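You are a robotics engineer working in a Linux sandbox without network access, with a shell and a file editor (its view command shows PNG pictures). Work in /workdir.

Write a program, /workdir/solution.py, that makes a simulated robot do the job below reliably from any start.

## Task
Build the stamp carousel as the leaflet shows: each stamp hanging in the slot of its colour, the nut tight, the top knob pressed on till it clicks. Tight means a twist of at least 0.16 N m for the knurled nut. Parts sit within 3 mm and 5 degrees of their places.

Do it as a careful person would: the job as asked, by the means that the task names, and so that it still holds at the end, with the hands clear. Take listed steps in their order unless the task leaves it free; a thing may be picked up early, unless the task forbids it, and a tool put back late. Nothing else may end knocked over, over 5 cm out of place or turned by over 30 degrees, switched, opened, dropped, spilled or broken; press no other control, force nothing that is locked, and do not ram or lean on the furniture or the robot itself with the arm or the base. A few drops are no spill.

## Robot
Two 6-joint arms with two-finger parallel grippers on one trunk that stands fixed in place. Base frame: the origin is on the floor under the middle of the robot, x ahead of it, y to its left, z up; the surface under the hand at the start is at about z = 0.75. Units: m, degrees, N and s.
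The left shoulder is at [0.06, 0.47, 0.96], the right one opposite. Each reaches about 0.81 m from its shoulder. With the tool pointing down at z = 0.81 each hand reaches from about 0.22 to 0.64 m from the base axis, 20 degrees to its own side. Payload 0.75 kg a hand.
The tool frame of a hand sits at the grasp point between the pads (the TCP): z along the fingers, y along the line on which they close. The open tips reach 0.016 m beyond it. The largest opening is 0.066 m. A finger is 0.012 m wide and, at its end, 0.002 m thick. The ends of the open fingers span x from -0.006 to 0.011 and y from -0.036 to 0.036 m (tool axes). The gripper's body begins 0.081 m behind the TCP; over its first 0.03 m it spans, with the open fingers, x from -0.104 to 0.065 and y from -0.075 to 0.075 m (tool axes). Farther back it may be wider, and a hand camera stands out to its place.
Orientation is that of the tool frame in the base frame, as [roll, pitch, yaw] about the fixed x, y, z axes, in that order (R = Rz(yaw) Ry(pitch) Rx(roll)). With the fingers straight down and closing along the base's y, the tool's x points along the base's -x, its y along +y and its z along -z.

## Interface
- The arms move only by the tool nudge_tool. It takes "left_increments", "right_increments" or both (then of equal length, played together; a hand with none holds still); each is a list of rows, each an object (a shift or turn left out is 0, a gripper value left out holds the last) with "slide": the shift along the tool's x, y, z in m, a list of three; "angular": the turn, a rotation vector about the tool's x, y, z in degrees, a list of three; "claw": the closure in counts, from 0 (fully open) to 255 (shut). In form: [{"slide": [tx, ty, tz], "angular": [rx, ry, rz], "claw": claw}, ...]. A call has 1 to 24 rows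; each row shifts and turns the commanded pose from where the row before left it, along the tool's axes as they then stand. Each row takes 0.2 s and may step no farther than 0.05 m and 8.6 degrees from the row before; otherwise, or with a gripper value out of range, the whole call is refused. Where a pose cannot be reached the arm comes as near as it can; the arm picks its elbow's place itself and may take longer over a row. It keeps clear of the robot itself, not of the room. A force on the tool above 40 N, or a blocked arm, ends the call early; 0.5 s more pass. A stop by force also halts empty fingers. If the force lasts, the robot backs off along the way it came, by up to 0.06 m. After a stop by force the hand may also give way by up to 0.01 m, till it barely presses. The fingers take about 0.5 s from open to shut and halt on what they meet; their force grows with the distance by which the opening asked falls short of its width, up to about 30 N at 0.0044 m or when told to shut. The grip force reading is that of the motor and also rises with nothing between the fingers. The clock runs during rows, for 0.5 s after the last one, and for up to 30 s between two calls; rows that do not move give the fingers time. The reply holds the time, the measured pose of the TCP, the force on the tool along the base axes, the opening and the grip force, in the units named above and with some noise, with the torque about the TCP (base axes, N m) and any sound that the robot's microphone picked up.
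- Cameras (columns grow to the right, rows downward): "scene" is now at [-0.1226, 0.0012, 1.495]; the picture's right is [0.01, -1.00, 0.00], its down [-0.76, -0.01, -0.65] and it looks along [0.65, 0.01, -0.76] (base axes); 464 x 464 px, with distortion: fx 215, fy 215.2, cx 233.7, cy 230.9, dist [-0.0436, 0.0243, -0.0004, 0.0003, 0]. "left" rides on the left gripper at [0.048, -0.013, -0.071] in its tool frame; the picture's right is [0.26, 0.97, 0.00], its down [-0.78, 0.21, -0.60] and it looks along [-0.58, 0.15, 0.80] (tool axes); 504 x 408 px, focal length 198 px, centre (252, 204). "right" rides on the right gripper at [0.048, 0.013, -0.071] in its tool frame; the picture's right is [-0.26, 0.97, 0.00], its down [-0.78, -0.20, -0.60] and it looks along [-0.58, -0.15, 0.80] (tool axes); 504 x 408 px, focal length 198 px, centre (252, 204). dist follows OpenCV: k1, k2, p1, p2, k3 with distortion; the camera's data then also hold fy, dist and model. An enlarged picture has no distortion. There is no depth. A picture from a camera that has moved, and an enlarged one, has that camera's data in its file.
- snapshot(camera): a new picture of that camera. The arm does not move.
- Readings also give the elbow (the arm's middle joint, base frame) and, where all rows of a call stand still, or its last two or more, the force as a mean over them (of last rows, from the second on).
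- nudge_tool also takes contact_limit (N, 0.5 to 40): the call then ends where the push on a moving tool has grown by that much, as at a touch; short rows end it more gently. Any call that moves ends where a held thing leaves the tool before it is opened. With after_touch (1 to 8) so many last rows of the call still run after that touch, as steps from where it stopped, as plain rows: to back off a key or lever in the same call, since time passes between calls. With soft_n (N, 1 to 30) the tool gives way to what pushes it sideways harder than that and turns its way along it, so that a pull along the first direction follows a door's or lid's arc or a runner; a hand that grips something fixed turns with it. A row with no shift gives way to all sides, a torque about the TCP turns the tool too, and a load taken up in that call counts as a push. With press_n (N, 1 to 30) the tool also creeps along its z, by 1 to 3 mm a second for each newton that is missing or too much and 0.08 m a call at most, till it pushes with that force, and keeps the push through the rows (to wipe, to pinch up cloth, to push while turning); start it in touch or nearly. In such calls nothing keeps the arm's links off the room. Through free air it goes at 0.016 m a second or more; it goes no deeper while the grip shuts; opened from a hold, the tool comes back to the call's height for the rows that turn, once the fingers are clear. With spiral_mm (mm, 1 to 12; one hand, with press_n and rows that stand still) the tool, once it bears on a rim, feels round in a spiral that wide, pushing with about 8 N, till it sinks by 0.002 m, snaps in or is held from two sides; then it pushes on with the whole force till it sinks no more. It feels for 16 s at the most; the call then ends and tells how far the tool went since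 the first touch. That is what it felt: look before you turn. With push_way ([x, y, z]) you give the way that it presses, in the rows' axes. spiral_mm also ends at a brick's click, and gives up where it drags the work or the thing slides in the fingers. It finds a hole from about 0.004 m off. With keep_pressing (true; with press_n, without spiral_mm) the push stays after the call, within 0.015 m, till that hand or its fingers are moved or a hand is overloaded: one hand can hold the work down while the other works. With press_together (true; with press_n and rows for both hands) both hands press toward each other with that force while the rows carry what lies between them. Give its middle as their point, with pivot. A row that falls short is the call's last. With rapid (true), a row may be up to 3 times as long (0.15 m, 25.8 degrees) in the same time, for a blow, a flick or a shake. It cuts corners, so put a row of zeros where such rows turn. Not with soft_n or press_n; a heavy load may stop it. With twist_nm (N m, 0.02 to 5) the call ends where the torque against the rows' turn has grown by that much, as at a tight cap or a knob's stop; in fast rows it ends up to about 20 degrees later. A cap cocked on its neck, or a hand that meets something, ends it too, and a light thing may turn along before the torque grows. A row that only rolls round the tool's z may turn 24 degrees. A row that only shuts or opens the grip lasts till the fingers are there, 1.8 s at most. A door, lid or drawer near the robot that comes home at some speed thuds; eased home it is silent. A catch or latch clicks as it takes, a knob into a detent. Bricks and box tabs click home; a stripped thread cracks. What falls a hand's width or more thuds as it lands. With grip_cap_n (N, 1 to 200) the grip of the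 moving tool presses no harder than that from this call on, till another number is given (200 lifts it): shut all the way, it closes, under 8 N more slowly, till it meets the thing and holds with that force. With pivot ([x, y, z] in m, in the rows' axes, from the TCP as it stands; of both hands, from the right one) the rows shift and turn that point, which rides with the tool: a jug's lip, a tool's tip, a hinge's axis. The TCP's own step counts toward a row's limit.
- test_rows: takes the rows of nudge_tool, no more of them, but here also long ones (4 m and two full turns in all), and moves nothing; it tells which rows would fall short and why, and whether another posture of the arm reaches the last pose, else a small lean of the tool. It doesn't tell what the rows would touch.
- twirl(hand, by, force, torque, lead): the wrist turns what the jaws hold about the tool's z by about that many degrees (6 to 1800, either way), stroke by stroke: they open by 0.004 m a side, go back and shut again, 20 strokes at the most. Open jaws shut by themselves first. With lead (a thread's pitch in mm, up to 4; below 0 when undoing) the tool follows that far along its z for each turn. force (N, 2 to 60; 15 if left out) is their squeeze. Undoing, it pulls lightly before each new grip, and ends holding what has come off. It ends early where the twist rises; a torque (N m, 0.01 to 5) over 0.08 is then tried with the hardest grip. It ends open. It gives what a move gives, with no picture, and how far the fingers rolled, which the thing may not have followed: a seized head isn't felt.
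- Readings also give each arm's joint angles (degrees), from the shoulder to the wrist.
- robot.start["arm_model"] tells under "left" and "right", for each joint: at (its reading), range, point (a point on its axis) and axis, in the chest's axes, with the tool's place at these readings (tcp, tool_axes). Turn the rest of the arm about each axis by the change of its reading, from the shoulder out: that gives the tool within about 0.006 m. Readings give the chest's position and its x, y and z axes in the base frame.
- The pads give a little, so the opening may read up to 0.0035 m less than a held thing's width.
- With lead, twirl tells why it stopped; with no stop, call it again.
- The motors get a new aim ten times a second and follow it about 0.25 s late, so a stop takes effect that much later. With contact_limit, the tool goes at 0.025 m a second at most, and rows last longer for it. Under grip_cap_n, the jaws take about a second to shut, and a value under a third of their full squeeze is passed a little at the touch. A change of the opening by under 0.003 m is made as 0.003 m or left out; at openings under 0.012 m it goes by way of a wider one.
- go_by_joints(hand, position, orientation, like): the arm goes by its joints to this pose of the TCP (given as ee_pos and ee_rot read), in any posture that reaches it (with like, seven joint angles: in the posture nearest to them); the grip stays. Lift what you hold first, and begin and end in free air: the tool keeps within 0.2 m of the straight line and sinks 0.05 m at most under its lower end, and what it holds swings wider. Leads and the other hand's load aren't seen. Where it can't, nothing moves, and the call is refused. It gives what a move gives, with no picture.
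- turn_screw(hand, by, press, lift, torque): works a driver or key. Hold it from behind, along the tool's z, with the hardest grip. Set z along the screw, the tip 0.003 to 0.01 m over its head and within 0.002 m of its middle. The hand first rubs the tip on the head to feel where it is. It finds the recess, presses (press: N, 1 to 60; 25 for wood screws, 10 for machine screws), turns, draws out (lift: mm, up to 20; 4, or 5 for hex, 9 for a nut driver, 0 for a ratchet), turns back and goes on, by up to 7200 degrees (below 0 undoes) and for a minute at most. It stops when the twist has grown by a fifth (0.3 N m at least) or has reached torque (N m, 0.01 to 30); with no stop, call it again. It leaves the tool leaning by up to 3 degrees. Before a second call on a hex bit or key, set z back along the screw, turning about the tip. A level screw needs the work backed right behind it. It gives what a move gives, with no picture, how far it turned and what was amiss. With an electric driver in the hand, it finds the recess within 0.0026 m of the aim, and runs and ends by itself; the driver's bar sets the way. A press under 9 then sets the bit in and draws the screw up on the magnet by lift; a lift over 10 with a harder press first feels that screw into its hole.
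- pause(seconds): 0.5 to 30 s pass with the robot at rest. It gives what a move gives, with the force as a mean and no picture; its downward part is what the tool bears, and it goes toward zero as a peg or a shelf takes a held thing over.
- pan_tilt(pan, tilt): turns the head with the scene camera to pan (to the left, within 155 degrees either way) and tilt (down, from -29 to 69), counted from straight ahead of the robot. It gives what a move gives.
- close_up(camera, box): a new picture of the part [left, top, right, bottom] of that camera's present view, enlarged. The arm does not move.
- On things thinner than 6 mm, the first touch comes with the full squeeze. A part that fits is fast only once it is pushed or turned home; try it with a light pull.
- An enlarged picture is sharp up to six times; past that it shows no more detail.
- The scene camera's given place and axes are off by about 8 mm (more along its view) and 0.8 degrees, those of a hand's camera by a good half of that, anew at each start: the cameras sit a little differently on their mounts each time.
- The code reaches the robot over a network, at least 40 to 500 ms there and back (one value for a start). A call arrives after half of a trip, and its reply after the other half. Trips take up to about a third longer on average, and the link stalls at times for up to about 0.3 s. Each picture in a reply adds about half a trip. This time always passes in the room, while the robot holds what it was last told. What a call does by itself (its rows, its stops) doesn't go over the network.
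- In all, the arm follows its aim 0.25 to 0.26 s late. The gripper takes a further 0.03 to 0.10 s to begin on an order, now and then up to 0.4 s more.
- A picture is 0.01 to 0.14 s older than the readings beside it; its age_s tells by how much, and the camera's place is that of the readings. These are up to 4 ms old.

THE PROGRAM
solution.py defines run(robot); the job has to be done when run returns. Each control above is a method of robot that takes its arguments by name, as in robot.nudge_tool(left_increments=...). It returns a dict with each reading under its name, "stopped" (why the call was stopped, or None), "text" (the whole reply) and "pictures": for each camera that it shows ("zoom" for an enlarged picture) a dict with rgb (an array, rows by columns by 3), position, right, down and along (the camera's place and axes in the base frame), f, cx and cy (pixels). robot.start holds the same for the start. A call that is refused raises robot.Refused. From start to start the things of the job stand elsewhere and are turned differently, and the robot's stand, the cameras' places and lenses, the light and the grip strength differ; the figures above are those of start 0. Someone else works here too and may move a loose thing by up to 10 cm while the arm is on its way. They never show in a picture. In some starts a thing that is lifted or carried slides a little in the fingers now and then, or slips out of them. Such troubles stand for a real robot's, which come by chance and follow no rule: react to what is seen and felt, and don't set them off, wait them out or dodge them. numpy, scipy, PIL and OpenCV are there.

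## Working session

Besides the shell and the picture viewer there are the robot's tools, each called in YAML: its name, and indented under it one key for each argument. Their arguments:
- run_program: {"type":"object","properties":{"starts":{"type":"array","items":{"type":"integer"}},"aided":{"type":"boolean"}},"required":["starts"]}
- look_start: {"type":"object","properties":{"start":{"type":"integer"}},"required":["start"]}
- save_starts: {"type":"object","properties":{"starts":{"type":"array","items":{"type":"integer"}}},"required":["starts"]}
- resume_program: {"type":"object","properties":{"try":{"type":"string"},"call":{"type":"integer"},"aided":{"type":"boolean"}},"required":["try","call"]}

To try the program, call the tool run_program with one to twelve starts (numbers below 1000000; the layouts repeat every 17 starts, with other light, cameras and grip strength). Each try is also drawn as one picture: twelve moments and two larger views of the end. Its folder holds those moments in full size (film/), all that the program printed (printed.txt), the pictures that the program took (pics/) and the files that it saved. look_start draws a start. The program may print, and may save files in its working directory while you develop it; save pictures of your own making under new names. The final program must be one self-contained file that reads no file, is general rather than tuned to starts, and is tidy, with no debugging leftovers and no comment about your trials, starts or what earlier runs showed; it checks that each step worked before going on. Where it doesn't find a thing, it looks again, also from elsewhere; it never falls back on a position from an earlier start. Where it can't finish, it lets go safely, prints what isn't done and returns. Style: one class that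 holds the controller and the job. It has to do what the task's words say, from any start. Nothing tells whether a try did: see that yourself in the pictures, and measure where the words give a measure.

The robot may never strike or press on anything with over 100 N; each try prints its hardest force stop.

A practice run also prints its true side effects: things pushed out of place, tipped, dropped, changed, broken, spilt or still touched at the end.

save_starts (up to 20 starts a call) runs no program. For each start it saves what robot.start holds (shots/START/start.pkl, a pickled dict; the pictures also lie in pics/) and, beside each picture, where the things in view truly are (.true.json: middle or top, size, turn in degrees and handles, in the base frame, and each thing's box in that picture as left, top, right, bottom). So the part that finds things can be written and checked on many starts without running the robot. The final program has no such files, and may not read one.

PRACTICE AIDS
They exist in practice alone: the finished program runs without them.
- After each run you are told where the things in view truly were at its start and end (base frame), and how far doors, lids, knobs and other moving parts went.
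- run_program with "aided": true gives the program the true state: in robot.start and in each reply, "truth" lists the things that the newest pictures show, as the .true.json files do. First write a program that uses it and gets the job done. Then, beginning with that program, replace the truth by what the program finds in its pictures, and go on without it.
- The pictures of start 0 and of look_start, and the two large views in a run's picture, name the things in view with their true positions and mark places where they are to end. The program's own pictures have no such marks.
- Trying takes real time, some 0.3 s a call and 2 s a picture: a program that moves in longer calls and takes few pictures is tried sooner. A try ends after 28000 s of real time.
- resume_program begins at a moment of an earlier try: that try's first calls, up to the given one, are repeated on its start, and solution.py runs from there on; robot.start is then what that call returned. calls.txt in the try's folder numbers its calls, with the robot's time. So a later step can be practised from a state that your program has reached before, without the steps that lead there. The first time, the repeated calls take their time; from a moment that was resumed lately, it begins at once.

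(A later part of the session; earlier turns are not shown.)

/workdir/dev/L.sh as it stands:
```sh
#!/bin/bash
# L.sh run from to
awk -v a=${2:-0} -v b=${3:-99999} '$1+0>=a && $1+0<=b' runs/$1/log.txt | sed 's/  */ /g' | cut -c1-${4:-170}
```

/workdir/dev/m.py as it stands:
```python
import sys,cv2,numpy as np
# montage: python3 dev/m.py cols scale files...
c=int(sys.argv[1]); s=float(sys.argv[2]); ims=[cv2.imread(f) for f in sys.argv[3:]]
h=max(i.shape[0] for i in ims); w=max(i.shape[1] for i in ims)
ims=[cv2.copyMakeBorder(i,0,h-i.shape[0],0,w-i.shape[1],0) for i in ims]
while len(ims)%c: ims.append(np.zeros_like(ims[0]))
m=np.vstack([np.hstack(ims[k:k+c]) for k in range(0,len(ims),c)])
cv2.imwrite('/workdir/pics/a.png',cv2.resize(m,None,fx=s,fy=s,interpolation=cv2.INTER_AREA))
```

```bash
cd /workdir; cat dev/src/60_handle*
```

```text
    # ------------------------------------------------------------------ taking and setting down

    def grip(self, kind, tilt):
        """The hold in which the part's axis is so many degrees off the tool's."""
        depth, up = self.GRIPS[kind][1] * MM, self.bare(tilt).up
        pad = np.array([2.5 * MM, 0, self.TIPS * MM - depth / 2])
        lowest = ((np.array([[-5, 0, self.TIPS], [9, 0, self.TIPS]]) * MM - pad) @ up).min()
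        top = lowest + depth if abs(tilt) < 45 else depth / 2
        return Record(point=pad + up * (top - self.shapes[kind].height), up=up)

    def tilted(self, hold, tilt):
        """The hold's point with the tool at this tilt, however the part then leans."""
        return Record(point=hold.point, up=self.bare(tilt).up)

    def tilt_for(self, arm, kind, point, least=0, turn=0):
        """The least tilt at which the arm can hold a part at this point."""
        tilt = least
        while tilt < 59 and self.stretch(arm, self.pose(arm, point, self.grip(kind, tilt), turn)) > self.STRETCH:
            tilt += 1
        return tilt

    def grasp_room(self, arm, thing, pose):
        """How far the open hand stays from the other parts, and all but its fingers from the trays' rims."""
        points = self.hull(arm, self.GRIPS[thing.kind][0] * MM + self.PLAY)
        return min(self.clearance([pose, self.shifted(pose, UP * 0.04)], points, self.obstacles([thing.name])),
                   self.clearance([pose], points[points[:, 2] < -0.045], np.zeros((0, 4)), self.RIM - 8 * MM))

    def roughness(self, view, spots):
        """How much the picture changes from one of a grid of spots to the next; zero where they are out of sight."""
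        image = cv2.remap(cv2.GaussianBlur(view.rgb.astype(np.float32), (0, 0), 1.2),
                          self.project(view, spots).astype(np.float32), None, cv2.INTER_LINEAR,
                          borderMode=cv2.BORDER_REPLICATE)
        image = np.log(cv2.GaussianBlur(image, (0, 0), 1) + 10)
        return np.linalg.norm([cv2.Sobel(image, cv2.CV_32F, k, 1 - k) / 8 for k in (0, 1)], axis=(0, 3))

    def best_turn(self, arm, thing, tilt, view=None):
        """The turn of the hand that gives its fingers the most room, and that room. The view shows rims and pegs."""
        hold, radius = self.grip(thing.kind, tilt), self.shapes[thing.kind].radius
        if view:
            grid = self.grid(radius + 0.02, MM)
            spots = thing.position + UP * 6 * MM + grid
            flat = spots.reshape(-1, 3)
            hidden = ~self.in_sight(view, flat) | self.behind(flat - thing.position, view.position - thing.position,
                                                              self.shapes[thing.kind].bulk)
            rough = self.roughness(view, spots) * (cv2.dilate(hidden.reshape(spots.shape[:2]) * 1.0, np.ones((7, 7))) == 0)
        options = []
        for turn in (0, 30, -30, 60, -60, 85, -85):
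            pose = self.pose(arm, thing.position, hold, turn)
            if turn == 0 or self.comfortable(arm, pose):
                room = self.grasp_room(arm, thing, pose)
                cost = abs(turn) / 90 + max(0.008 - room, 0) / MM + 5 * self.failed_grasps.count((thing.name, turn))
                if view:
                    along = np.abs(grid @ pose.rotation[:, 1]) - radius
                    under = (along > 0) & (along < 0.014) & (np.abs(grid @ self.cross(pose.rotation[:, 1], UP)) < 0.012)
                    cost += min(np.percentile(rough[under], 95) / 0.04, 4)
                options.append((cost, turn, room))
        return min(options)[1:]

    def lose(self, thing):
        thing.place = "lost"
        raise RuntimeError(f"the {thing.name} is not where it was")

    def pick(self, arm, name, tilt, lift=0.02):
        """Looks at an upright part from above and takes it."""
        thing = self.things[name]
        width, depth = np.array(self.GRIPS[thing.kind]) * MM
        hold, low = self.grip(thing.kind, tilt), self.shapes[thing.kind].height - depth < 0.015 and name not in self.DISCS
        self.open_to(arm, width + self.PLAY)
        turn, seen_at = self.best_turn(arm, thing, tilt)[0], None
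        while turn != seen_at:
            self.travel(arm, self.within_reach(arm, self.pose(arm, thing.position + UP * (depth + 0.03), hold, turn)))
            view = self.close_look(arm, thing, 0.02 if low else 8 * MM)
            thing = self.things[name] = self.confirm([view], thing) or self.lose(thing)
            first, seen_at = seen_at is None, turn
            if low and first:
                turn = self.best_turn(arm, thing, tilt, view)[0]
        if thing.kind == "stamp":
            self.check_colour(view, thing)
            thing.position, thing.rotation = self.shoulder_of(thing) - UP * self.SHOULDER * MM, np.eye(3)
        elif thing.kind in ("nut", "knob"):
            other = self.recognise([view], thing)
            if other.rotation[2, 2] < np.cos(15 * DEG) and self.explained([view], other) > self.explained([view], thing) + 20:
                self.lose(thing)
        self.failed_grasps.append((name, turn))
        self.grasp(arm, thing, self.pose(arm, thing.position, hold, turn), lift)
        self.failed_grasps.pop()

    def check_colour(self, view, stamp):
        """Makes sure that a stamp has the colour it was taken for; if not, it trades names with the one that has."""
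        names = [name for name, thing in self.things.items()
                 if thing is stamp or thing.kind == "stamp" and thing.place != "slot"]
        costs = dict(zip(names, self.unlike(self.shade([view], stamp), names)))
        name, true = stamp.name, min(costs, key=costs.get)
        if costs[name] > costs[true] + 0.35 and stamp.place != "slot":
            self.things[name], self.things[true] = self.things[true], stamp
            self.things[name].name, stamp.name = name, true
            raise RuntimeError(f"the stamp that was taken for {name} is {true}")

    def grips(self, arm, thing):
        return -6 * MM < arm.width - self.GRIPS[thing.kind][0] * MM < 2 * MM

    def hold_on(self, arm, thing):
        """How the thing sits in fingers that have just shut on it."""
        position, rotation = self.tool(arm)
        return Record(thing=thing, point=(thing.position - position) @ rotation * [1, 0, 1],
                      rotation=rotation.T @ thing.rotation, up=thing.rotation[:, 2] @ rotation)

    def grasp(self, arm, thing, pose, lift=0.02):
        """Lowers the open hand to the pose, shuts it on the thing, lifts it and measures how it sits."""
        width, depth = np.array(self.GRIPS[thing.kind]) * MM
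        above = self.shifted(pose, UP * (depth + 4 * MM))
        self.move(arm, above, tolerance=(1.5, 3))
        self.move(arm, pose, pace=5 * MM)
        if self.miss(arm, pose)[2] > -5 * MM:
            self.settle(arm, pose, (0.9, 1.5))
        if self.miss(arm, pose)[2] > -3 * MM:
            self.open_to(arm, 0)
        if not self.grips(arm, thing):
            self.open_to(arm, width + self.PLAY)
            self.move(arm, above)
            raise RuntimeError(f"the fingers do not get hold of the {thing.name}")
        thing.place, arm.held = "hand", self.hold_on(arm, thing)
        self.move(arm, self.shifted(self.present(arm, arm.held.point), UP * lift), pace=5 * MM)
        self.measure_hold(arm)

    def measure_hold(self, arm):
        """Checks that the hand holds its part, and finds how the part sits in the fingers."""
        held, thing = arm.held, arm.held.thing
        if not self.grips(arm, thing):
            raise RuntimeError(f"the {thing.name} is not in the hand")
        view = self.close_look(arm, thing)
        position, rotation = view.tool
        level = rotation @ np.array([self.cross(np.eye(3)[1], held.up), [0, 1, 0], held.up]).T
        trials = []
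        for drop, lean in product((0, -3, 3, 6, 10), (0, 6, -6, 12, -12, 18, -18, 24, -24)):
            guess, top = self.moved(thing, -UP * drop * MM), 2 * (self.middle(thing) - thing.position)
            swing = self.spin(level[:, 1] * lean * DEG)
            guess.position, guess.rotation = guess.position + top - swing @ top, swing @ guess.rotation
            guess = self.search([view], guess, 3 * MM if trials else MM)
            trials.append(self.fit([view], guess, (3, 2, 3), (1, 4, 3 * (thing.kind in self.DISCS)),
                                   (2, 1.2, 0.7, 0.5, 0.5), level))
            if trials[0].quality > 0.66:
                break
        found = self.likeliest([view], trials)
        if found.quality < 0.35:
            raise RuntimeError(f"the {thing.name} does not sit right in the hand")
        thing.position, thing.rotation = found.position, found.rotation
        held.point, held.rotation = (found.position - position) @ rotation, rotation.T @ found.rotation
        held.up = held.rotation[:, 2]
        return found

    def release(self, arm, place, rise):
        """Stops pressing, opens the fingers and lifts the hand by rise."""
        thing, local = arm.held.thing, arm.held.point
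        self.follow(arm, [self.present(arm, local)], rest=1)
        thing.place, arm.held = place, None
        self.open_to(arm, self.GRIPS[thing.kind][0] * MM + self.PLAY)
        self.move(arm, self.within_reach(arm, self.shifted(self.present(arm, local), UP * rise)), pace=0.01)

    def put_down(self, arm, spot, tilt=None):
        """Sets the held part down on the desk or a tray: upright, or as it leans with the tool at this tilt."""
        thing = arm.held.thing

        def lowered(height):
            pose = self.pose(arm, np.r_[spot, 0], arm.held if tilt is None else self.tilted(arm.held, tilt))
            return self.shifted(pose, UP * (height - ((self.carried(arm) - pose.local) @ pose.rotation[2]).min()))

        self.travel(arm, lowered(self.RIM + 0.005))
        self.measure_hold(arm)
        self.move(arm, lowered(self.DESK - 0.5 * MM), pace=4 * MM)
        self.release(arm, "desk" if tilt is None else "lost", self.GRIPS[thing.kind][1] * MM + 0.02)
        if tilt is None:
            thing.position[2] = min((self.DESK, self.TRAY), key=lambda z: abs(z - thing.position[2]))
            thing.rotation = self.upright(thing.rotation)

    def upright(self, rotation):
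        return self.spin(UP * np.arctan2(rotation[1, 0], rotation[0, 0]))

    def free_spot(self, thing, side, uses):
        """A flat, empty spot in front of the foot, about side to the left, for the thing and for these arms and tilts."""
        for arm in self.arms:
            self.park(arm)
        foot, step, radius = self.things["foot"].position, 2 * MM, self.shapes[thing.kind].radius
        centre = np.array([foot[0] - 0.05, side, self.DESK + 2 * MM])
        spots = centre + self.grid(0.19, step)
        size = 2 * int((radius + 0.014) / step) + 1
        rough = cv2.dilate(self.roughness(self.look(self.head, centre, 0.2), spots),
                           cv2.getStructuringElement(cv2.MORPH_ELLIPSE, (size, size)))
        spots, rough = spots[::6, ::6].reshape(-1, 3), rough[::6, ::6].ravel()
        others = self.obstacles([thing.name])
        gap = (np.hypot(spots[:, :1] - others[:, 0], spots[:, 1:2] - others[:, 1]) - others[:, 2]).min(axis=1) - radius
        outside = (np.abs(spots[:, 0] - centre[0]) > 0.11) | (np.abs(spots[:, 1] - foot[1] + 0.07) > 0.5)
        cost = rough / 0.04 + 100 * ((gap < 0.015) | outside) + np.abs(spots[:, 1] - side) / 0.4
        cost += 5 * (np.hypot(*(spots - foot)[:, :2].T) < 0.12 + radius)
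        for arm, tilt in uses:
            reach, wrist = np.hypot(*(spots - arm.shoulder)[:, :2].T), self.HAND * np.sin(tilt * DEG)
            cost += np.maximum(reach - (0.57 if tilt >= 0 else 0.52 + wrist), 0) / (0.05 if tilt >= 0 else 0.02)
            cost += np.maximum(self.FOLDED + wrist - reach, 0) / 0.01
        best = np.inf, None
        for index in np.argsort(cost)[:300]:
            if cost[index] > best[0] - 0.05:
                break
            total = cost[index]
            for arm, tilt in uses:
                tilt = self.tilt_for(arm, thing.kind, spots[index] + UP * 0.03, tilt) if tilt >= 0 else tilt
                pose = self.pose(arm, spots[index], self.grip(thing.kind, tilt))
                total += max(0.012 - self.grasp_room(arm, thing, pose), 0) / MM + 20 * (self.stretch(arm, pose) > self.STRETCH)
            best = min(best, (total, index))
        return spots[best[1]]

    def stand_up(self, name):
        """Takes a part that leans or lies and sets it down upright, or else on its side and in line with the arm."""
        thing = self.things[name]
        arm, axis, width = self.nearer(thing.position), thing.rotation[:, 2], self.GRIPS[thing.kind][0] * MM + self.PLAY
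        lean, points = np.degrees(np.arccos(np.clip(axis[2], -1, 1))), self.hull(arm, width)
        facing = np.angle(complex(*axis[:2]) / complex(*(thing.position - arm.shoulder)[:2]), deg=True) * (lean < 170)
        floor = self.DESK + (self.TRAY - self.DESK) * (self.resting(thing.kind, (0, 0), self.DESK, lean * DEG).position[2]
                                                       < thing.position[2] - 2.5 * MM)
        options = []
        for sign, turn in ((1, facing), (-1, facing - np.copysign(180, facing)), *[(-1, 0)] * int(lean >= 170)):
            for tilt in range(-35, 46, 5):
                skew = tilt + sign * lean
                pose = self.pose(arm, thing.position, self.tilted(self.grip(thing.kind, skew), tilt), turn)
                pose.point[2] += max(floor + 1.5 * MM - (pose.point[2] + (points - pose.local) @ pose.rotation[2]).min(), 0)
                if pose.point[2] < thing.position[2] + 5 * MM and self.comfortable(arm, pose):
                    cost = abs(skew - 10) + abs(turn) / 10 + 15 * max(4 - self.grasp_room(arm, thing, pose) / MM, 0)
                    options.append((cost + 20 * self.failed_grasps.count((name, sign, tilt)), sign, tilt, skew, pose))
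        if not options:
            raise RuntimeError(f"the {name} lies out of reach")
        _, sign, tilt, skew, pose = min(options, key=lambda option: option[0])
        steepest = 60 if self.shapes[thing.kind].height > 0.03 else 45
        ending = np.clip(skew, -35, steepest)
        lays = bool(abs(skew - ending) > 16)
        if lays:
            ending = np.clip(skew - np.copysign(90, skew), -35, 45)
        spot = self.free_spot(thing, 0.6 * arm.shoulder[1], [(arm, int(ending))] + [(arm, -35 if skew > 0 else 45)] * lays)
        self.open_to(arm, width)
        self.travel(arm, self.within_reach(arm, self.shifted(pose, UP * 0.045)))
        found = self.confirm([self.close_look(arm, thing)], thing, tilt=3) or self.lose(thing)
        self.things[name] = found
        self.failed_grasps.append((name, sign, tilt))
        self.grasp(arm, found, self.shifted(pose, (self.middle(found) - self.middle(thing)) * [1, 1, 0]))
        self.failed_grasps.pop()
        self.put_down(arm, spot[:2], ending)

    def ready(self, name):
        """Makes sure that a loose part's place is known and that it stands upright."""
        for _ in range(5):
            if self.things[name].place == "lost":
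                self.find(name)
            if self.is_upright(self.things[name]):
                return
            self.stand_up(name)
        raise RuntimeError(f"the {name} does not stay upright")

    def easy_tilt(self, arm, thing, least):
        """The tilt, no less than least, at which this arm can well take a thing from where it stands, or None."""
        tilt = self.tilt_for(arm, thing.kind, thing.position + UP * 0.03, least)
        return tilt if tilt <= max(least, self.EASY_TILT) and self.best_turn(arm, thing, tilt)[1] > 3 * MM else None

    def shift_aside(self, name, taker, tilt):
        """Moves a part to a free spot, where the taker can get it at this tilt."""
        self.ready(name)
        thing = self.things[name]
        giver = self.nearer(thing.position) if self.easy_tilt(taker, thing, 0) is None else taker
        carry = self.tilt_for(giver, thing.kind, thing.position + UP * 0.03)
        side = 0.5 * taker.shoulder[1] if giver is taker else min(self.things["foot"].position[1] / 2, 0.04)
        spot = self.free_spot(thing, side, [(giver, carry), (taker, tilt)])
        self.pick(giver, name, self.tilt_for(giver, thing.kind, spot + UP * 0.03, carry))
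        self.put_down(giver, spot[:2])

    def fetch(self, arm, name, tilt):
        """Gets a part into this hand, at no less than this tilt, if need be by way of a spot on the desk."""
        self.ready(name)
        if self.easy_tilt(arm, self.things[name], tilt) is None:
            self.shift_aside(name, arm, tilt)
        self.pick(arm, name, self.tilt_for(arm, self.kind_of(name), self.things[name].position + UP * 0.03, tilt))
```

```bash
cd /workdir; cat dev/src/70_job*
```

```text
    # ------------------------------------------------------------------ parts on the post

    def seat_of(self, name):
        """Where a part of the stack comes to rest."""
        below = self.STACK[:self.STACK.index(name)]
        return self.things["foot"].position + UP * (self.DOME * MM + sum(self.shapes[part].height for part in below))

    def tip(self):
        return self.things["foot"].position + UP * self.shapes["foot"].height

    def shift_foot(self, shift):
        for name, thing in self.things.items():
            if name == "foot" or thing.place in ("post", "slot"):
                self.things[name] = self.moved(thing, shift * [1, 1, 0])

    def foot_stays(self):
        """Whether the scene camera shows the foot where it is thought to be; if not, its new place is noted."""
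        parts = [self.things["foot"]] + [self.make_thing(name + " rim", self.seat_of(name)) for name in self.DISCS
                                         if self.things[name].place == "post"]
        view, step = self.look(self.head, self.middle(parts[0]), 0.19), 1.5 * MM
        shifts = self.grid(0.12, step).reshape(-1, 3)
        scores = np.mean([self.evidence(view, part, shifts, step) for part in parts], axis=0)
        if scores.max() < max(scores[np.linalg.norm(shifts, axis=1) < 5 * MM].max() + 0.06, 0.25):
            return True
        self.shift_foot(shifts[scores.argmax()])
        return False

    def worker(self, kind, source, point, least=0):
        """The arm for work at point(arm) and the tilt it needs: the one nearer the source, unless that has to tilt much."""
        tilts = {arm.name: self.tilt_for(arm, kind, point(arm), least) for arm in self.arms}
        arm = self.nearer(source)
        if tilts[arm.name] > max(self.EASY_TILT, min(tilts.values()) + 6):
            arm = self.other(arm)
        return arm, tilts[arm.name]

    def find_tip(self, arm, tilt):
        """The top of the post as this arm's camera sees it from two sides, found by way of the uppermost part."""
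        views, post = [], self.make_thing("post", self.tip(), "foot")
        self.open_to(arm, self.OPENING)
        for aside in (0.02, -0.02):
            pose = self.pose(arm, post.position + UP * 0.03, self.bare(tilt, 16 * MM))
            self.travel(arm, self.within_reach(arm, self.shifted(pose, pose.rotation[:, 1] * aside)))
            views.append(self.close_look(arm, post, 0.012))
        parts = [post] + [self.things[name] for name in self.STACK[3:] if self.things[name].place == "post"][-1:]
        shifts = self.grid(7 * MM, MM).reshape(-1, 3)
        scores = sum(self.evidence(view, part, shifts, MM, True) for view, part in product(views, parts))
        post = self.fit(views, self.moved(post, shifts[scores.argmax()]), (2, 2, 1))
        if post.quality < 0.35:
            raise RuntimeError("the post is not where it was")
        self.shift_foot(post.position - self.tip())
        return post.position

    def enter(self, arm, tip, depth):
        """Turns the held part down over the tip of the post, feeling around if it does not go on."""
        self.travel(arm, self.pose(arm, tip + UP * 8 * MM, arm.held, 15), margin=0.012)
        if not self.foot_stays():
            raise RuntimeError("the foot has moved")
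        around = [radius * np.array([np.cos(angle), np.sin(angle), 0]) for radius, count in ((0, 2), (1.2, 6), (2.4, 9))
                  for angle in np.arange(count) * 2 * np.pi / count]
        for offset in around:
            point = tip + offset * MM
            self.measure_hold(arm)
            self.move(arm, self.pose(arm, point + UP * 3 * MM, arm.held, 15), pace=4 * MM, tolerance=(0.5, 1.5))
            poses = [self.pose(arm, point + UP * height, arm.held, turn)
                     for height, turn in zip(np.linspace(2 * MM, -depth, 8), np.linspace(12, -15, 8))]
            self.follow(arm, poses)
            miss = self.measure_hold(arm).position - tip
            if miss[2] < -depth / 2 and np.hypot(*miss[:2]) < 5 * MM:
                return point
            self.move(arm, self.pose(arm, point + UP * 5 * MM, arm.held), pace=4 * MM)
        raise RuntimeError(f"the {arm.held.thing.name} does not go onto the post")

    def find_on_post(self, arm, name, tilt):
        """Looks for a part on the post, at its seat and above. Returns how far above its seat it is, or None."""
        thing, seat = self.things[name], self.seat_of(name)
        guess = Record(**{**vars(thing), "position": seat, "rotation": self.upright(thing.rotation)})
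        self.open_to(arm, self.OPENING)
        self.travel(arm, self.viewpoint(arm, self.middle(guess), max(tilt, 20), 0, 0.08, 0.018))
        view = self.close_look(arm, guess, 0.02)
        guesses = [self.search([view], self.moved(guess, UP * height), 2 * MM, yaws=self.yaws(guess))
                   for height in np.arange(0, min(self.tip()[2] - seat[2], 0.06) + 4 * MM, 2 * MM)]
        found = self.fit([view], max(guesses, key=lambda trial: trial.score), (1, 1, 3), (2, 2, 3 * (name in self.DISCS)))
        if found.quality < 0.4:
            thing.place = "lost"
            return None
        found.place, self.things[name] = "post", found
        return found.position[2] - seat[2]

    def bring(self, name, depth):
        """Fetches a part of the stack and starts it on the post. Returns the arm, its tilt and the post's tip."""
        self.ready(name)
        arm, tilt = self.worker(name, self.things[name].position, lambda arm: self.tip() + UP * 8 * MM)
        tip = self.find_tip(arm, tilt)
        self.fetch(arm, name, tilt)
        return arm, tilt, self.enter(arm, tip, depth)

    def height_on_post(self, name):
        """How far above its seat a part is that was last seen at the post, or None if it is not on it."""
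        thing = self.things[name]
        if np.hypot(*(thing.position - self.tip())[:2]) > 0.02:
            return None
        arm = self.nearer(self.tip())
        return self.find_on_post(arm, name, self.tilt_for(arm, thing.kind, self.seat_of(name)))

    def thread(self, name, stop=0.0):
        """Puts a part over the post and lets it down to its seat, or to stop metres above."""
        if name == "large disc":
            self.make_room(self.things["foot"].position, self.DISCS[name].rim * MM, name, self.right)
        height = self.height_on_post(name)
        if height is None or height > stop + 6 * MM:
            arm, tilt, tip = self.bring(name, 7 * MM)
            palm = (arm.held.point[2] + 0.074) / -arm.held.up[2]
            bottom = max(self.seat_of(name)[2] + (stop - 3 * MM if stop else MM), tip[2] - palm)
            self.move(arm, self.pose(arm, np.r_[tip[:2], bottom], arm.held), pace=6 * MM)
            self.release(arm, "post", max(tip[2] + 0.03 - bottom - self.shapes[name].height, 0.03))
            self.things[name].position = self.seat_of(name)
            height = self.find_on_post(arm, name, tilt)
        if height is None or height > stop + 6 * MM:
            raise RuntimeError(f"the {name} is not down on the post")

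    def twist(self, arm):
        """The torque with which the wrist turns the held part clockwise about the vertical."""
        axis = self.reading(arm)[1][:, 2]
        return np.dot(self.state[arm.name + "_torque"], axis) / axis[2]

    def stroke(self, arm, hold, path, first, last, push=0.0):
        """Turns the hand about the vertical from first to last, with the hold at the point path(turn)."""
        turns = np.linspace(first, last, int(abs(last - first) / (4 if push else 8)) + 2)[1:]
        self.follow(arm, [self.pose(arm, path(turn), hold, turn) for turn in turns], push=push)

    def tighten(self, name):
        """Puts the nut on and screws it down, stroke by stroke, until the wrist feels it go tight."""
        self.thread(name, self.THREAD * MM)
        arm, nut = self.nearer(self.tip()), self.things[name]
        sweep = 75 if self.tilt_for(arm, name, nut.position) == 0 else 45
        grip = self.grip(name, self.tilt_for(arm, name, nut.position + UP * 5 * MM, turn=sweep))
        width, home, twists = self.GRIPS[name][0] * MM + self.PLAY, nut.position, []
        self.open_to(arm, width)
        self.travel(arm, self.within_reach(arm, self.pose(arm, nut.position + UP * 0.025, grip, sweep)))
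        for _ in range(int(self.THREAD / self.PITCH * 360 / sweep)):
            nut = self.confirm([self.close_look(arm, nut)], nut, 3 * MM) or self.lose(self.things[name])
            self.shift_foot(nut.position - self.tip())
            self.things[name] = nut
            self.move(arm, self.pose(arm, nut.position - UP * MM, grip, sweep), pace=4 * MM, tolerance=(1.2, 2.5))
            self.open_to(arm, 0)
            if not self.grips(arm, nut):
                raise RuntimeError("the fingers do not get hold of the nut")
            tight = self.screw(arm, nut, home, sweep, twists)
            self.open_to(arm, width)
            if tight:
                self.move(arm, self.within_reach(arm, self.shifted(self.present(arm, grip.point), UP * 0.03)))
                if nut.position[2] > self.seat_of(name)[2] + 4 * MM:
                    raise RuntimeError("the nut jams above its seat")
                return
            nut = self.moved(nut, -UP * self.PITCH * MM * sweep / 180)
            self.stroke(arm, grip, lambda _: nut.position, -sweep, sweep)
        raise RuntimeError("the nut does not go tight")

    def screw(self, arm, nut, home, sweep, twists):
        """One stroke with the nut in the fingers, which also keeps the foot from creeping away from home.

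        Notes the twists that it feels and returns whether the last two were those of a tight nut.
        """
        hold = self.hold_on(arm, nut)
        start = self.present(arm, hold.point).point
        way = np.clip((home - nut.position) / 2, -3 * MM, 3 * MM) * [1, 1, 0] - UP * self.PITCH * MM * sweep / 180

        def rise(count):
            return min(twists[-count:]) - min(np.median(twists[:12]), 0.1) if len(twists) >= count else 0

        turn, tight = sweep, False
        while turn > -sweep and not tight:
            snug = rise(1) > self.TIGHT / 2
            step = min(8 if snug else 25, turn + sweep)
            self.stroke(arm, hold, lambda at: start + way * (sweep - at) / (2 * sweep), turn, turn - step, 7 if snug else 4)
            turn -= step
            twists.append(self.twist(arm))
            tight = rise(2) >= self.TIGHT
        self.follow(arm, [self.present(arm, hold.point)], rest=1)
        return tight

    def press_on(self, name):
        """Puts the knob on the post and presses harder and harder until it clicks."""
        height = self.height_on_post(name)
        if height is None or not self.clicked:
            self.clicked = False
            if height is None:
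                arm, tilt, _ = self.bring(name, 4 * MM)
            else:
                arm = self.nearer(self.tip())
                tilt = self.tilt_for(arm, name, self.tip())
                self.pick(arm, name, tilt, 0)
            spot = arm.held.thing.position[:2]
            for push in (4, 8, 12, 16, 20, 24, 28, 32):
                if not self.clicked:
                    self.follow(arm, [self.pose(arm, np.r_[spot, arm.held.thing.position[2]], arm.held)], 4, push)
            self.release(arm, "post", 0.04)
            height = self.find_on_post(arm, name, tilt)
        if height is None or height > 6 * MM or not self.clicked:
            raise RuntimeError(f"the {name} has not clicked on")

    # ------------------------------------------------------------------ stamps

    def hanging(self, disc, slot, radius=None):
        """Where the base of a stamp is that hangs in a slot, at its seat or radius mm from the post."""
        return self.slot_point(disc, slot, radius or self.DISCS[disc.kind].seat) - UP * self.SHOULDER * MM

    def shoulder_of(self, stamp):
        """The middle of the underside of a stamp's cap."""
        return stamp.position + stamp.rotation[:, 2] * self.SHOULDER * MM

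    def bearing_of(self, arm, disc, slot):
        """The angle in degrees from the side of the disc that faces the arm to a slot, anticlockwise."""
        way, front = self.hanging(disc, slot) - disc.position, arm.shoulder - disc.position
        return np.angle(complex(*way[:2]) / complex(*front[:2]), deg=True)

    def turn_disc(self, disc):
        """Notes a new pose of a disc, and of the stamps that hang in it."""
        before, self.things[disc.name] = self.things[disc.name], disc
        turn = disc.rotation @ before.rotation.T
        for colour in self.DISCS[disc.name].colours:
            stamp = self.things[colour]
            if stamp.place == "slot":
                stamp.position = disc.position + turn @ (stamp.position - before.position)
                stamp.rotation = turn @ stamp.rotation

    def measure_disc(self, view, name):
        known = self.things[name]
        guesses = known, self.search([view], known, 7 * MM, yaws=self.yaws(known))
        disc = self.likeliest([view], [self.fit([view], guess, (3, 3, 1), (2, 2, 3)) for guess in guesses])
        if disc.quality < 0.35:
            raise RuntimeError(f"the {name} is not in its place")
        self.name_slots([view], disc)
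        self.turn_disc(disc)
        return disc

    def check_slots(self, arm, name, tilt):
        """Looks at a disc from above. Returns the slots whose stamps are missing or off their seats."""
        centre, model = self.things[name].position, self.DISCS[name]
        front = self.unit((arm.shoulder - centre) * [1, 1, 0])
        self.open_to(arm, self.OPENING)
        for turn in (0, 35):
            self.travel(arm, self.viewpoint(arm, centre + front * 0.025, tilt, turn, 0.1, 0.02))
            view = self.close_look(arm, self.things[name], 0.012)
            disc, missed = self.measure_disc(view, name), []
            for slot, colour in enumerate(model.colours):
                if self.things[colour].place in ("slot", "lost") and abs(self.bearing_of(arm, disc, slot)) < 100:
                    seat, stamp = self.slot_point(disc, slot, model.seat), self.make_thing("stamp", UP, colour, "slot")
                    stamp.position, stamp.rotation = seat - disc.rotation[:, 2] * self.SHOULDER * MM, disc.rotation
                    outward = self.unit(self.slot_point(disc, slot, model.rim) - seat)
                    guesses = [self.search([view], self.moved(stamp, outward * out * MM), 2 * MM) for out in range(0, 16, 3)]
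                    stamp = self.fit([view], max(guesses, key=lambda guess: guess.score), (2, 2, 0.5))
                    if stamp.quality - self.mismatch([view], stamp) > 0.35:
                        self.things[colour] = stamp
                    elif self.things[colour].place == "slot":
                        missed.append(self.things[colour])
            if not missed:
                break
        for stamp in missed:
            stamp.place = "lost"
        stamps = [self.things[colour] for colour in model.colours]
        return [slot for slot, stamp in enumerate(stamps) if stamp.place != "slot"
                or np.hypot(*(self.shoulder_of(stamp) - self.slot_point(disc, slot, model.seat))[:2]) > 2 * MM]

    def swing(self, arm, disc, slot, angle):
        """Takes the held stamp to the end of its slot, turns the disc with it by angle degrees and sets it down."""
        seat, poses, turned = self.DISCS[disc.name].seat, [], Record(**vars(disc))
        self.move(arm, self.pose(arm, self.hanging(disc, slot, seat - 1) + UP * self.LIFT, arm.held), pace=3 * MM)
        for share in np.linspace(0, 1, int(abs(angle) / 6) + 2):
            turned.rotation = disc.rotation @ self.spin(UP * angle * DEG * share)
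            poses.append(self.pose(arm, self.hanging(turned, slot, seat - 0.7) + UP * self.LIFT, arm.held))
        self.follow(arm, poses, rest=1)
        self.turn_disc(turned)
        self.move(arm, self.shifted(poses[-1], -UP * (self.LIFT + MM)), pace=2 * MM)
        self.release(arm, "slot", 0.03)
        stamp = self.things[self.DISCS[disc.name].colours[slot]]
        stamp.position, stamp.rotation = self.hanging(turned, slot), np.eye(3)

    def slide_in(self, arm, name, slot, tilt):
        """Fetches a slot's stamp and brings its neck into the mouth of the slot."""
        model = self.DISCS[name]
        colour = model.colours[slot]
        self.make_room(self.hanging(self.things[name], slot, model.rim + 20), self.shapes["stamp"].radius + 2 * MM, colour, arm)
        self.fetch(arm, colour, tilt)

        def at(radius):
            return self.pose(arm, self.hanging(self.things[name], slot, radius) + UP * self.LIFT, arm.held)

        for _ in range(3):
            self.travel(arm, self.shifted(at(model.rim + 20), UP * 0.045), margin=0.01)
            self.measure_disc(self.close_look(arm, self.things[name]), name)
            if abs(self.bearing_of(arm, self.things[name], slot)) > 60:
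                raise RuntimeError(f"the {name} has turned")
            self.measure_hold(arm)
            self.move(arm, at(model.rim + 20))
            self.move(arm, at(model.rim + 8), pace=5 * MM, tolerance=(0.8, 2))
            self.move(arm, at(model.rim - 6), pace=3 * MM)
            if np.hypot(*(self.measure_hold(arm).position - self.things[name].position)[:2]) < (model.rim - 2) * MM:
                return
            self.move(arm, at(model.rim + 20), pace=5 * MM)
        raise RuntimeError(f"the {colour} stamp does not go into its slot")

    def hang(self, name):
        """Sees to the open slot that is nearest to the arm. Returns whether all six stamps are on their seats."""
        model, centre = self.DISCS[name], self.seat_of(name) + UP * (self.PLATE - self.SHOULDER) * MM + UP * self.LIFT
        arm, tilt = self.worker("stamp", self.stock, lambda arm: centre + self.unit(
            (arm.shoulder - centre) * [1, 1, 0]) * 0.75 * model.seat * MM, least=8)
        open_slots = self.check_slots(arm, name, tilt)
        if not open_slots:
            return True
        bearings = [self.bearing_of(arm, self.things[name], slot) for slot in range(6)]
        slot = min(open_slots, key=lambda slot: abs(bearings[slot]))
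        rest = [other for other in open_slots if other != slot]
        if abs(bearings[slot]) > 42:
            rest, way = [slot], np.sign(bearings[slot])
            slot = max((other for other in range(6) if abs(bearings[other]) <= 42), key=lambda other: way * bearings[other])
        if self.things[model.colours[slot]].place == "slot":
            self.pick(arm, model.colours[slot], tilt, 3 * MM)
        else:
            self.slide_in(arm, name, slot, tilt)
        disc, angle = self.things[name], 0
        if rest:
            ahead = min((((other - slot + 2.5) % 6 - 2.5) for other in rest), key=abs)
            angle = -np.sign(ahead) * 30 - self.bearing_of(arm, disc, slot)
        self.swing(arm, disc, slot, angle)
        return False

    def make_room(self, centre, radius, spared, taker):
        """Moves aside the loose parts that reach into a circle at the height of the hanging stamps."""
        for name in list(self.things):
            if self.things[name].place == "desk" and name not in ("foot", spared):
                x, y, reach, top = self.obstacles(set(self.things) - {name})[1:].T
                if np.any((np.hypot(x - centre[0], y - centre[1]) < reach + radius + 4 * MM) & (top > max(centre[2], 0.776) - 4 * MM)):
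                    self.shift_aside(name, taker, 8)

    # ------------------------------------------------------------------ the job

    def recover(self):
        """Empties the hands safely after a step has gone wrong."""
        for arm in self.arms:
            if arm.held:
                self.empty(arm)
            elif self.tool(arm)[0][2] < self.DESK + self.shapes["foot"].height + 0.03:
                self.open_to(arm, min(arm.width + self.PLAY, self.OPENING) if arm.width > 0.01 else 0.03)
                self.move(arm, self.within_reach(arm, self.shifted(self.present(arm, np.zeros(3)), UP * 0.04)))
        for arm in self.arms:
            self.park(arm)
        if self.done:
            self.foot_stays()

    def empty(self, arm):
        """Leaves the held part on the post or in a slot if it is there, and else on a free spot of the desk."""
        thing = arm.held.thing
        aside = np.hypot(*(thing.position - self.tip())[:2])
        discs = [self.things[name] for name, model in self.DISCS.items() if thing.name in model.colours]
        if not self.grips(arm, thing):
            self.release(arm, "lost", 0.04)
        elif aside < 5 * MM and thing.position[2] < self.tip()[2] - 3 * MM:
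            self.release(arm, "lost", self.tip()[2] + 0.03 - thing.position[2])
        elif discs and aside < (self.DISCS[discs[0].name].rim - 3) * MM and thing.position[2] < discs[0].position[2]:
            self.release(arm, "slot", 0.03)
        else:
            if discs and thing.position[2] < discs[0].position[2] and aside < (self.DISCS[discs[0].name].rim + 19) * MM:
                outward = self.unit((thing.position - self.tip()) * [1, 1, 0])
                self.move(arm, self.shifted(self.present(arm, arm.held.point), outward * 0.022))
            tilt = int(np.degrees(np.arctan2(-arm.held.up[0], -arm.held.up[2])))
            spot = self.free_spot(thing, 0.7 * arm.shoulder[1], [(arm, np.clip(tilt, 0, 30))])
            self.put_down(arm, spot[:2], None if -10 < tilt < 45 else 0)

    def attempt(self, step, name, tries=7):
        """Runs a step, and again after putting things right whenever it goes wrong."""
        for left in range(tries, 0, -1):
            try:
                if left < tries:
                    self.recover()
                return step(name)
            except self.troubles as trouble:
                self.note(trouble)
                if left == 1:
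                    raise

    @staticmethod
    def note(trouble):
        print(f"Trouble: {trouble}.")

    def fill(self, name):
        if not any(self.attempt(self.hang, name) for _ in range(20)):
            raise RuntimeError(f"the stamps do not stay in the {name}")

    def prepare(self, _):
        self.things = {}
        for eye in (*self.arms, self.head):
            eye.errors[:] = 0
        for arm in self.arms:
            self.anchor(arm)
        self.calibrate()
        self.find_small_parts()
        self.survey = []

    def work(self):
        """Goes through the leaflet's steps, and says which of them are left if one cannot be done."""
        steps = [("find", self.prepare, "parts", 3), ("thread", self.thread, "short sleeve", 7),
                 ("thread", self.thread, "large disc", 7), ("fill", self.fill, "large disc", 1),
                 ("thread", self.thread, "long sleeve", 7), ("thread", self.thread, "small disc", 7),
                 ("fill", self.fill, "small disc", 1), ("thread", self.thread, "washer", 7),
                 ("tighten", self.tighten, "nut", 7), ("press on", self.press_on, "knob", 7)]
        try:
            for _, *step in steps[self.done:]:
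                self.attempt(*step)
                self.done += 1
            print("The carousel is built.")
        except self.troubles:
            print("Not done:", "; ".join(f"{verb} the {name}" for verb, _, name, _ in steps[self.done:]))
        try:
            self.attempt(lambda _: self.recover(), "hands", 3)
        except self.troubles:
            print("The hands could not be put away.")
```

```bash
cd /workdir; cat dev/harness*.py 2>/dev/null | head -150; ls dev; grep -E "TROUBLE|FAILED|CRASH|Trouble" runs/034_start115/log.txt | cut -c1-200; cat runs/034_start115/printed.txt | tail -20
```

```text
import pickle as _pk, time as _time, os as _os, traceback as _tb, glob as _glob
np.set_printoptions(suppress=True,precision=1,linewidth=200)
class Logged:
    """dev only: logs every call"""
    def __init__(s,robot):
        s.r=robot; s.start=robot.start; s.Refused=robot.Refused; s.n=0; s.f=open('calls.pkl','wb'); s.put('start',{},robot.start)
    def put(s,name,kw,r):
        d={k:v for k,v in r.items() if k!='pictures'}
        d['pictures']={c:{k:(cv2.imencode('.png',v)[1] if k=='rgb' else v) for k,v in p.items()} for c,p in r.get('pictures',{}).items()}
        _pk.dump((name,kw,d),s.f); s.f.flush()
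    def __getattr__(s,name):
        def f(**kw):
            s.n+=1
            try: r=getattr(s.r,name)(**kw)
            except s.Refused as e:
                _pk.dump((name,kw,{'refused':str(e)}),s.f); log('REFUSED',name,e); raise
            s.put(name,kw,r)
            x=[l for l in r['text'].split('\n') if not l.startswith(('clock','left_','right_','chest','head','left joints','right joints','pictures'))]
            x=[l for l in x if not l.startswith('stops so far')]
            if x and name not in('snapshot','close_up'): log('TEXT',name,x)
            return r
        return f
_L={}
def log(*a):
    with open('log.txt','a') as f: print(_L['r'].n if 'r' in _L else 0,*a,file=f)
def _overlay(J,view,things,tag):
    im=(255*(view.rgb/255.)**.7).astype(np.uint8)
    for t in things:
        P,_=J.contour(view,t); ok=J.visible(view,t,P)
        for (u,v),o in zip(J.project(view,P),ok):
            if 0<=u<im.shape[1] and 0<=v<im.shape[0]: im[int(v),int(u)]=(0,255,0) if o else (255,0,0)
    cv2.putText(im,'%d %s'%(_L['r'].n,tag),(4,14),0,.5,(255,255,0)); _os.makedirs('dbg',exist_ok=True); cv2.imwrite('dbg/%04d_%s.jpg'%(_L['r'].n,tag.replace(' ','_')),im[...,::-1],[1,92])
def lean(R): return np.degrees(R[:2,2])
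class Dev(StampCarousel):
    seen=[]
    def look(s,*a,**k):
        s.last=super().look(*a,**k); s.seen=s.seen[-20:] if len(s.seen)>60 and 0 else s.seen; s.seen.append(s.last); s.seen[:-4]=[None]*len(s.seen[:-4]); return s.last
    def confirm(s,views,thing,*a,**k):
        f=super().confirm(views,thing,*a,**k)
        log('confirm',thing.name,*(('q%.2f'%f.quality,(f.position-thing.position)/MM,lean(f.rotation),'yaw %.1f'%np.degrees(s.angle_of(f.rotation@thing.rotation.T)[2])) if f else ('NONE',)))
        for i,v in enumerate(views[-2:]): _overlay(s,v,[f or thing],'confirm%d %s'%(i,thing.name))
        return f
    def inspect(s,g):
        n=len(s.seen); f=super().inspect(g); V=s.seen[n:]
        log('inspect',g.name,s.middle(g)/MM,*(('q%.2f m%.2f'%(f.quality,f.quality-s.mismatch(V,f)),s.middle(f)/MM,f.position[2]/MM//.1/10,'axis',f.rotation[:,2]*100) if f else ('NONE',)))
        for i,v in enumerate(V): _overlay(s,v,[f or g],'inspect%d %s'%(i,g.name))
        return f
    def check_colour(s,view,t):
        names=[n for n,x in s.things.items() if x.kind=='stamp']; c=s.unlike(s.shade([view],t),names); o=np.argsort(c)
        log('colour',t.name,'%.2f'%c[names.index(t.name)],[(names[k],round(c[k],2)) for k in o[:2]].__repr__().replace('np.float64','')); return super().check_colour(view,t)
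    def measure_hold(s,arm):
        h=arm.held; p,u=h.point.copy(),h.up.copy()
        try: f=super().measure_hold(arm); log('hold',arm.name,f.name,'q%.2f'%f.quality,'w%.1f'%(arm.width/MM),h.point/MM,'d',(h.point-p)/MM,np.degrees(np.cross(u,h.up))); return f
        finally: _overlay(s,s.last,[h.thing],'hold '+h.thing.name)
    def settle(s,arm,pose,tol):
        n=_L['r'].n; m=s.miss(arm,pose); r=super().settle(arm,pose,tol); log('  settle',m/MM,'->',s.miss(arm,pose)/MM,_L['r'].n-n); return r
    def move(s,arm,pose,*a,**k):
        r=super().move(arm,pose,*a,**k)
        if not k.get('tolerance'): log('  move',pose.point/MM,s.miss(arm,pose)/MM,'F',np.array(s.state[arm.name+'_ft_force']))
        return r
    def pick(s,arm,name,tilt,*a,**k): log('PICK',arm.name,name,tilt,s.things[name].position/MM); return super().pick(arm,name,tilt,*a,**k)
    def save(s,tag=''):
        pass
        d={k:v for k,v in vars(s).items() if k not in("robot","shapes","last","seen","troubles","studied")}
        sv=d.pop('survey'); _pk.dump(d,open('state_%04d.pkl'%(_L['r'].n),'wb')); log('SAVE',tag,'t=%.0f cpu=%.0f'%(s.state['clock'],_time.process_time()))
def begin(robot,state=None):
    r=_L['r']=Logged(robot)
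    if state is None: return Dev(r)
    J=Dev.__new__(Dev); vars(J).update(_pk.load(open(state,'rb'))); J.robot=r; J.troubles=(RuntimeError,ValueError,LookupError,cv2.error,r.Refused); J.failed_grasps=[]; J.survey=[]; J.studied=[]; J.shapes={k:J.make_shape(k) for k in J.PARTS}; r.n=int(state[-8:-4]); return J
def _wrap(name,fmt=lambda r:''):
    def f(s,*a,**k):
        log('>'+name,*[(x.name if hasattr(x,'name') else (x/MM if isinstance(x,np.ndarray) else x)) for x in a if not isinstance(x,(list,)) and not callable(x) and (hasattr(x,'name') or not isinstance(x,Record))])
        r=getattr(StampCarousel,name)(s,*a,**k); t=fmt(r)
        if t!='': log('<'+name,t)
        return r
    setattr(Dev,name,f)
for _n in('find','stand_up','shift_aside','put_down','slide_in','swing','recover','empty','enter','scan'): _wrap(_n)
_wrap('find_on_post',lambda r:'none' if r is None else '%.1f'%(r/MM)); _wrap('foot_stays',str); _wrap('check_slots',str); _wrap('find_tip',lambda r:str(r/MM)); _wrap('free_spot',lambda r:str(r/MM))
def _attempt(s,step,name,*a):
    if s.done: s.save('before %s %s'%(step.__name__,name))
    return StampCarousel.attempt(s,step,name,*a)
Dev.attempt=_attempt
def _note(s,t): log('TROUBLE',t,'|',' '.join('%s:%d'%(f.name,f.lineno) for f in _tb.extract_tb(t.__traceback__)[1:] if f.name!='f'))
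Dev.note=_note
def _twist(s,arm): r=StampCarousel.twist(s,arm); log('   twist %.2f roll %.0f'%(r,np.degrees(arm.q[5]))); return r
Dev.twist=_twist
def _fop(s,arm,name,tilt):
    r=StampCarousel.find_on_post(s,arm,name,tilt); t=s.things[name]; log('on_post',name,'none' if r is None else '%.1f'%(r/MM),'q%.2f'%t.quality,lean(t.rotation)); _overlay(s,s.last,[t],'post '+name); return r
Dev.find_on_post=_fop
def _cs(s,arm,name,tilt):
    r=StampCarousel.check_slots(s,arm,name,tilt); d=s.things[name]; C=s.DISCS[name].colours; H=[(k,s.things[c]) for k,c in enumerate(C) if s.things[c].place=='slot']
    log('slots',arm.name,tilt,r,[(t.name,int(s.bearing_of(arm,d,k)),round(float(t.quality),2),round(float(np.hypot(*(s.shoulder_of(t)-s.slot_point(d,k,s.DISCS[name].seat))[:2])/MM),1)) for k,t in H]); _overlay(s,s.last,[d]+[t for k,t in H],'slots'); return r
Dev.check_slots=_cs
def main(robot,state=None):
    J=begin(robot,state)
    try: J.work()
    except Exception: log('CRASH',_tb.format_exc()); print('CRASH',_tb.format_exc()[-300:])
    J.save('end'); _overlay(J,J.look(J.head,J.tip()-UP*.08,.11),[],'end')
def _cc(s,S):
    for e in (*s.arms,s.head): m=np.array([x.miss/MM for x in S if x.view.eye is e]); log('CAL',e.name,len(m),int((m<1).sum()),'med %.2f p90 %.2f'%(np.median(m),np.percentile(m,90)) if len(m) else '',np.degrees(e.errors[:6]) if e is not s.head else '')
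    StampCarousel.check_calibration(s,S)
Dev.check_calibration=_cc
def _md(s,view,name):
    t=s.things[name]
    try:
        f=StampCarousel.measure_disc(s,view,name); log('disc',name,'q%.2f'%f.quality,(f.position-t.position)/MM,lean(f.rotation),'yaw %.1f'%np.degrees(s.angle_of(f.rotation@t.rotation.T)[2])); return f
    finally: _overlay(s,view,[s.things[name]],'disc')
Dev.measure_disc=_md
def _ft(s,arm,tilt):
    t=s.tip()
    try: r=StampCarousel.find_tip(s,arm,tilt); log('tip',arm.name,tilt,r/MM,(r-t)/MM); return r
    finally: _overlay(s,s.last,[s.make_thing('post',s.tip(),'foot')],'tip')
Dev.find_tip=_ft
L.sh
an1.py
an2.py
an3.py
an4.py
an5.py
an6.py
an7.py
an8.py
an9.py
build.py
cal.pkl
cal2.pkl
cal3.pkl
core.py
dims.py
e1.py
e10.py
e11.py
e2.py
e3.py
e4.py
e5.py
e6.py
e7.py
e8.py
e9.py
ed.py
fric.pkl
fric2.pkl
harness.py
holds.pkl
kin.py
lib0.py
m.py
mont.py
off.py
p1.py
p10.py
p11.py
p2.py
p3.py
p4.py
p5.py
p6.py
p7.py
p8.py
p9.py
plot.py
poses.pkl
prof.py
rp.py
small.pkl
src
src_bak1
src_bak2
t1.py
t10.py
t11.py
t12.py
t13.py
t14.py
t15.py
t15b.py
t16.py
t17.py
t18.py
t19.py
t2.py
t20.py
t21.py
t22.py
t23.py
t24.py
t25.py
t26.py
t27.py
t28.py
t29.py
t3.py
t30.py
t31.py
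t32.py
t33.py
t34.py
t35.py
t36.py
t37.py
t38.py
t39.py
t4.py
t40.py
t41.py
t42.py
t43.py
t5.py
t6.py
t7.py
t8.py
t9.py
tips.pkl
topdown.py
vis0.py
412 TROUBLE the left arm stopped: stopped in row 13 (left hand): the held thing left the tool; the commanded pose is now the measured one | thread:1615 bring:1599 enter:1559 travel:473 follow:348 send
439 TROUBLE the post is not where it was | thread:1615 bring:1597 _ft:2034 find_tip:1553
447 TROUBLE the post is not where it was | thread:1615 bring:1597 _ft:2034 find_tip:1553
455 TROUBLE the post is not where it was | thread:1615 bring:1597 _ft:2034 find_tip:1553
479 TROUBLE the foot has moved | thread:1615 bring:1599 enter:1561
495 TROUBLE the post is not where it was | thread:1615 bring:1597 _ft:2034 find_tip:1553
503 TROUBLE the post is not where it was | thread:1615 bring:1597 _ft:2034 find_tip:1553
Not done: thread the small disc; fill the small disc; thread the washer; tighten the nut; press on the knob
```

```bash
cd /workdir; dev/L.sh 034_start115 385 510 200 | grep -v -E " settle |colour"; ls runs/034_start115; ls runs/034_start115/dbg | tail -32 | tr '\n' ' '
```

```text
387 hold right long sleeve q0.70 w16.6 [17.9 -0.6 49.4] d [-0. -0. 0.1] [ 0.3 0.3 -0.1]
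388 move [464.2 -11.6 824.7] [-0.9 0.1 1.7] F [3.4 3.1 7.3]
391 move [465.8 -12. 905.2] [-0.6 -0.8 -0.5] F [-0.3 -0.8 -7.7]
394 on_post long sleeve -0.7 q0.72 [-0.2 -0.2]
394 SAVE before thread small disc t=747 cpu=49
401 tip left 23 [464.8 -14.3 926.3] [ 0.5 -2.7 -1.6]
401 PICK left small disc 23 [448.2 159.2 754.9]
404 confirm small disc q0.82 [ 1.1 -0.9 -1.5] [ 0. -0.] yaw -0.0
406 move [449.3 158.3 753.3] [ 1.5 -0.9 1.1] F [-4.7 4.4 5.1]
409 move [449.2 158.2 773.3] [-0.7 -0.6 0.7] F [ 3.6 -2.1 -9. ]
410 hold left small disc q0.73 w28.1 [ 9.1 0.1 27.9] d [-1. 0.1 0.1] [ 0.2 0.2 -0.1]
410 >enter left [464.8 -14.3 926.3] 0.007
411 TEXT nudge_tool ['heard: thud', 'stopped in row 13 (left hand): the held thing left the tool; the commanded pose is now the measured one']
412 TROUBLE the left arm stopped: stopped in row 13 (left hand): the held thing left the tool; the commanded pose is now the measured one | thread:1615 bring:1599 enter:1559 travel:473 follow:348 send
412 >recover
412 >empty left
415 move [455.4 149.6 982.1] [ 0.4 -0.2 1.1] F [ 1.9 -0.1 -8.5]
416 >foot_stays
417 <foot_stays True
417 >find small disc
417 >scan [305.2 -0.8] [605.2 299.2]
434 confirm small disc q0.88 [ 0.2 -0.7 -1.2] [ 0.5 -0.2] yaw -0.0
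434 inspect small disc [449.2 161.8 764.3] q0.88 m0.88 [449.5 161.1 763.2] 753.3 axis [ 0.8 -0.4 100. ]
439 TROUBLE the post is not where it was | thread:1615 bring:1597 _ft:2034 find_tip:1553
439 >recover
441 >foot_stays
442 <foot_stays True
447 TROUBLE the post is not where it was | thread:1615 bring:1597 _ft:2034 find_tip:1553
447 >recover
449 >foot_stays
450 <foot_stays True
455 TROUBLE the post is not where it was | thread:1615 bring:1597 _ft:2034 find_tip:1553
455 >recover
457 >foot_stays
458 <foot_stays True
463 tip left 24 [468.2 -16.7 927.9] [ 3.4 -2.4 0. ]
463 PICK left small disc 24 [449.4 161.2 753.4]
466 confirm small disc q0.87 [ 0.5 -0.2 -0.1] [ 0.5 -0.2] yaw 0.1
468 move [449.9 160.9 753.2] [ 0.9 1. -0.9] F [ 1.1 -4. 5.1]
476 move [450.1 161.1 773.2] [ 0.2 -0.7 1.9] F [-1.9 0.4 -9.2]
477 hold left small disc q0.75 w28.1 [ 7.1 0.1 27. ] d [-0.5 0.1 -0.3] [-0.1 -0. 0. ]
477 >enter left [468.2 -16.7 927.9] 0.007
478 >foot_stays
479 <foot_stays False
479 TROUBLE the foot has moved | thread:1615 bring:1599 enter:1561
479 >recover
479 >empty left
479 >free_spot small disc 0.32907
481 <free_spot [462.2 331.1 752. ]
481 >put_down left [462.2 331.1] None
484 hold left small disc q0.78 w28.1 [ 7.2 0.1 27. ] d [0. 0. 0.] [-0.2 -0.1 0.1]
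485 move [462.2 331.1 749.5] [-2. 1.8 -4.8] F [-0.5 -0.4 12.6]
488 move [463.6 329.7 785.4] [-0.8 -0.9 1. ] F [ 0.9 2.2 -11.1]
489 >foot_stays
490 <foot_stays True
495 TROUBLE the post is not where it was | thread:1615 bring:1597 _ft:2034 find_tip:1553
495 >recover
497 >foot_stays
498 <foot_stays True
503 TROUBLE the post is not where it was | thread:1615 bring:1597 _ft:2034 find_tip:1553
503 SAVE before <lambda> hands t=965 cpu=54
503 >recover
505 >foot_stays
506 <foot_stays True
506 SAVE end t=972 cpu=54
calls.pkl
calls.txt
dbg
film
film.png
log.txt
pics
printed.txt
solution.py
state_0103.pkl
state_0147.pkl
state_0180.pkl
state_0213.pkl
state_0231.pkl
state_0255.pkl
state_0284.pkl
state_0309.pkl
state_0334.pkl
state_0359.pkl
state_0362.pkl
state_0394.pkl
state_0503.pkl
state_0506.pkl
0337_disc.jpg 0337_slots.jpg 0340_confirm0_purple.jpg 0345_hold_purple.jpg 0347_disc.jpg 0348_hold_purple.jpg 0353_hold_purple.jpg 0362_disc.jpg 0362_slots.jpg 0367_tip.jpg 0371_confirm0_long_sleeve.jpg 0377_hold_long_sleeve.jpg 0381_hold_long_sleeve.jpg 0387_hold_long_sleeve.jpg 0394_post_long_sleeve.jpg 0401_tip.jpg 0404_confirm0_small_disc.jpg 0410_hold_small_disc.jpg 0434_confirm0_small_disc.jpg 0434_confirm1_small_disc.jpg 0434_inspect0_small_disc.jpg 0434_inspect1_small_disc.jpg 0439_tip.jpg 0447_tip.jpg 0455_tip.jpg 0463_tip.jpg 0466_confirm0_small_disc.jpg 0477_hold_small_disc.jpg 0484_hold_small_disc.jpg 0495_tip.jpg 0503_tip.jpg 0507_end.jpg 
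```

```bash
cd /workdir; d=runs/034_start115/dbg; python3 dev/m.py 3 0.9 $d/0401_tip.jpg $d/0439_tip.jpg $d/0463_tip.jpg $d/0495_tip.jpg $d/0503_tip.jpg $d/0507_end.jpg
```

```text
(no output)
```

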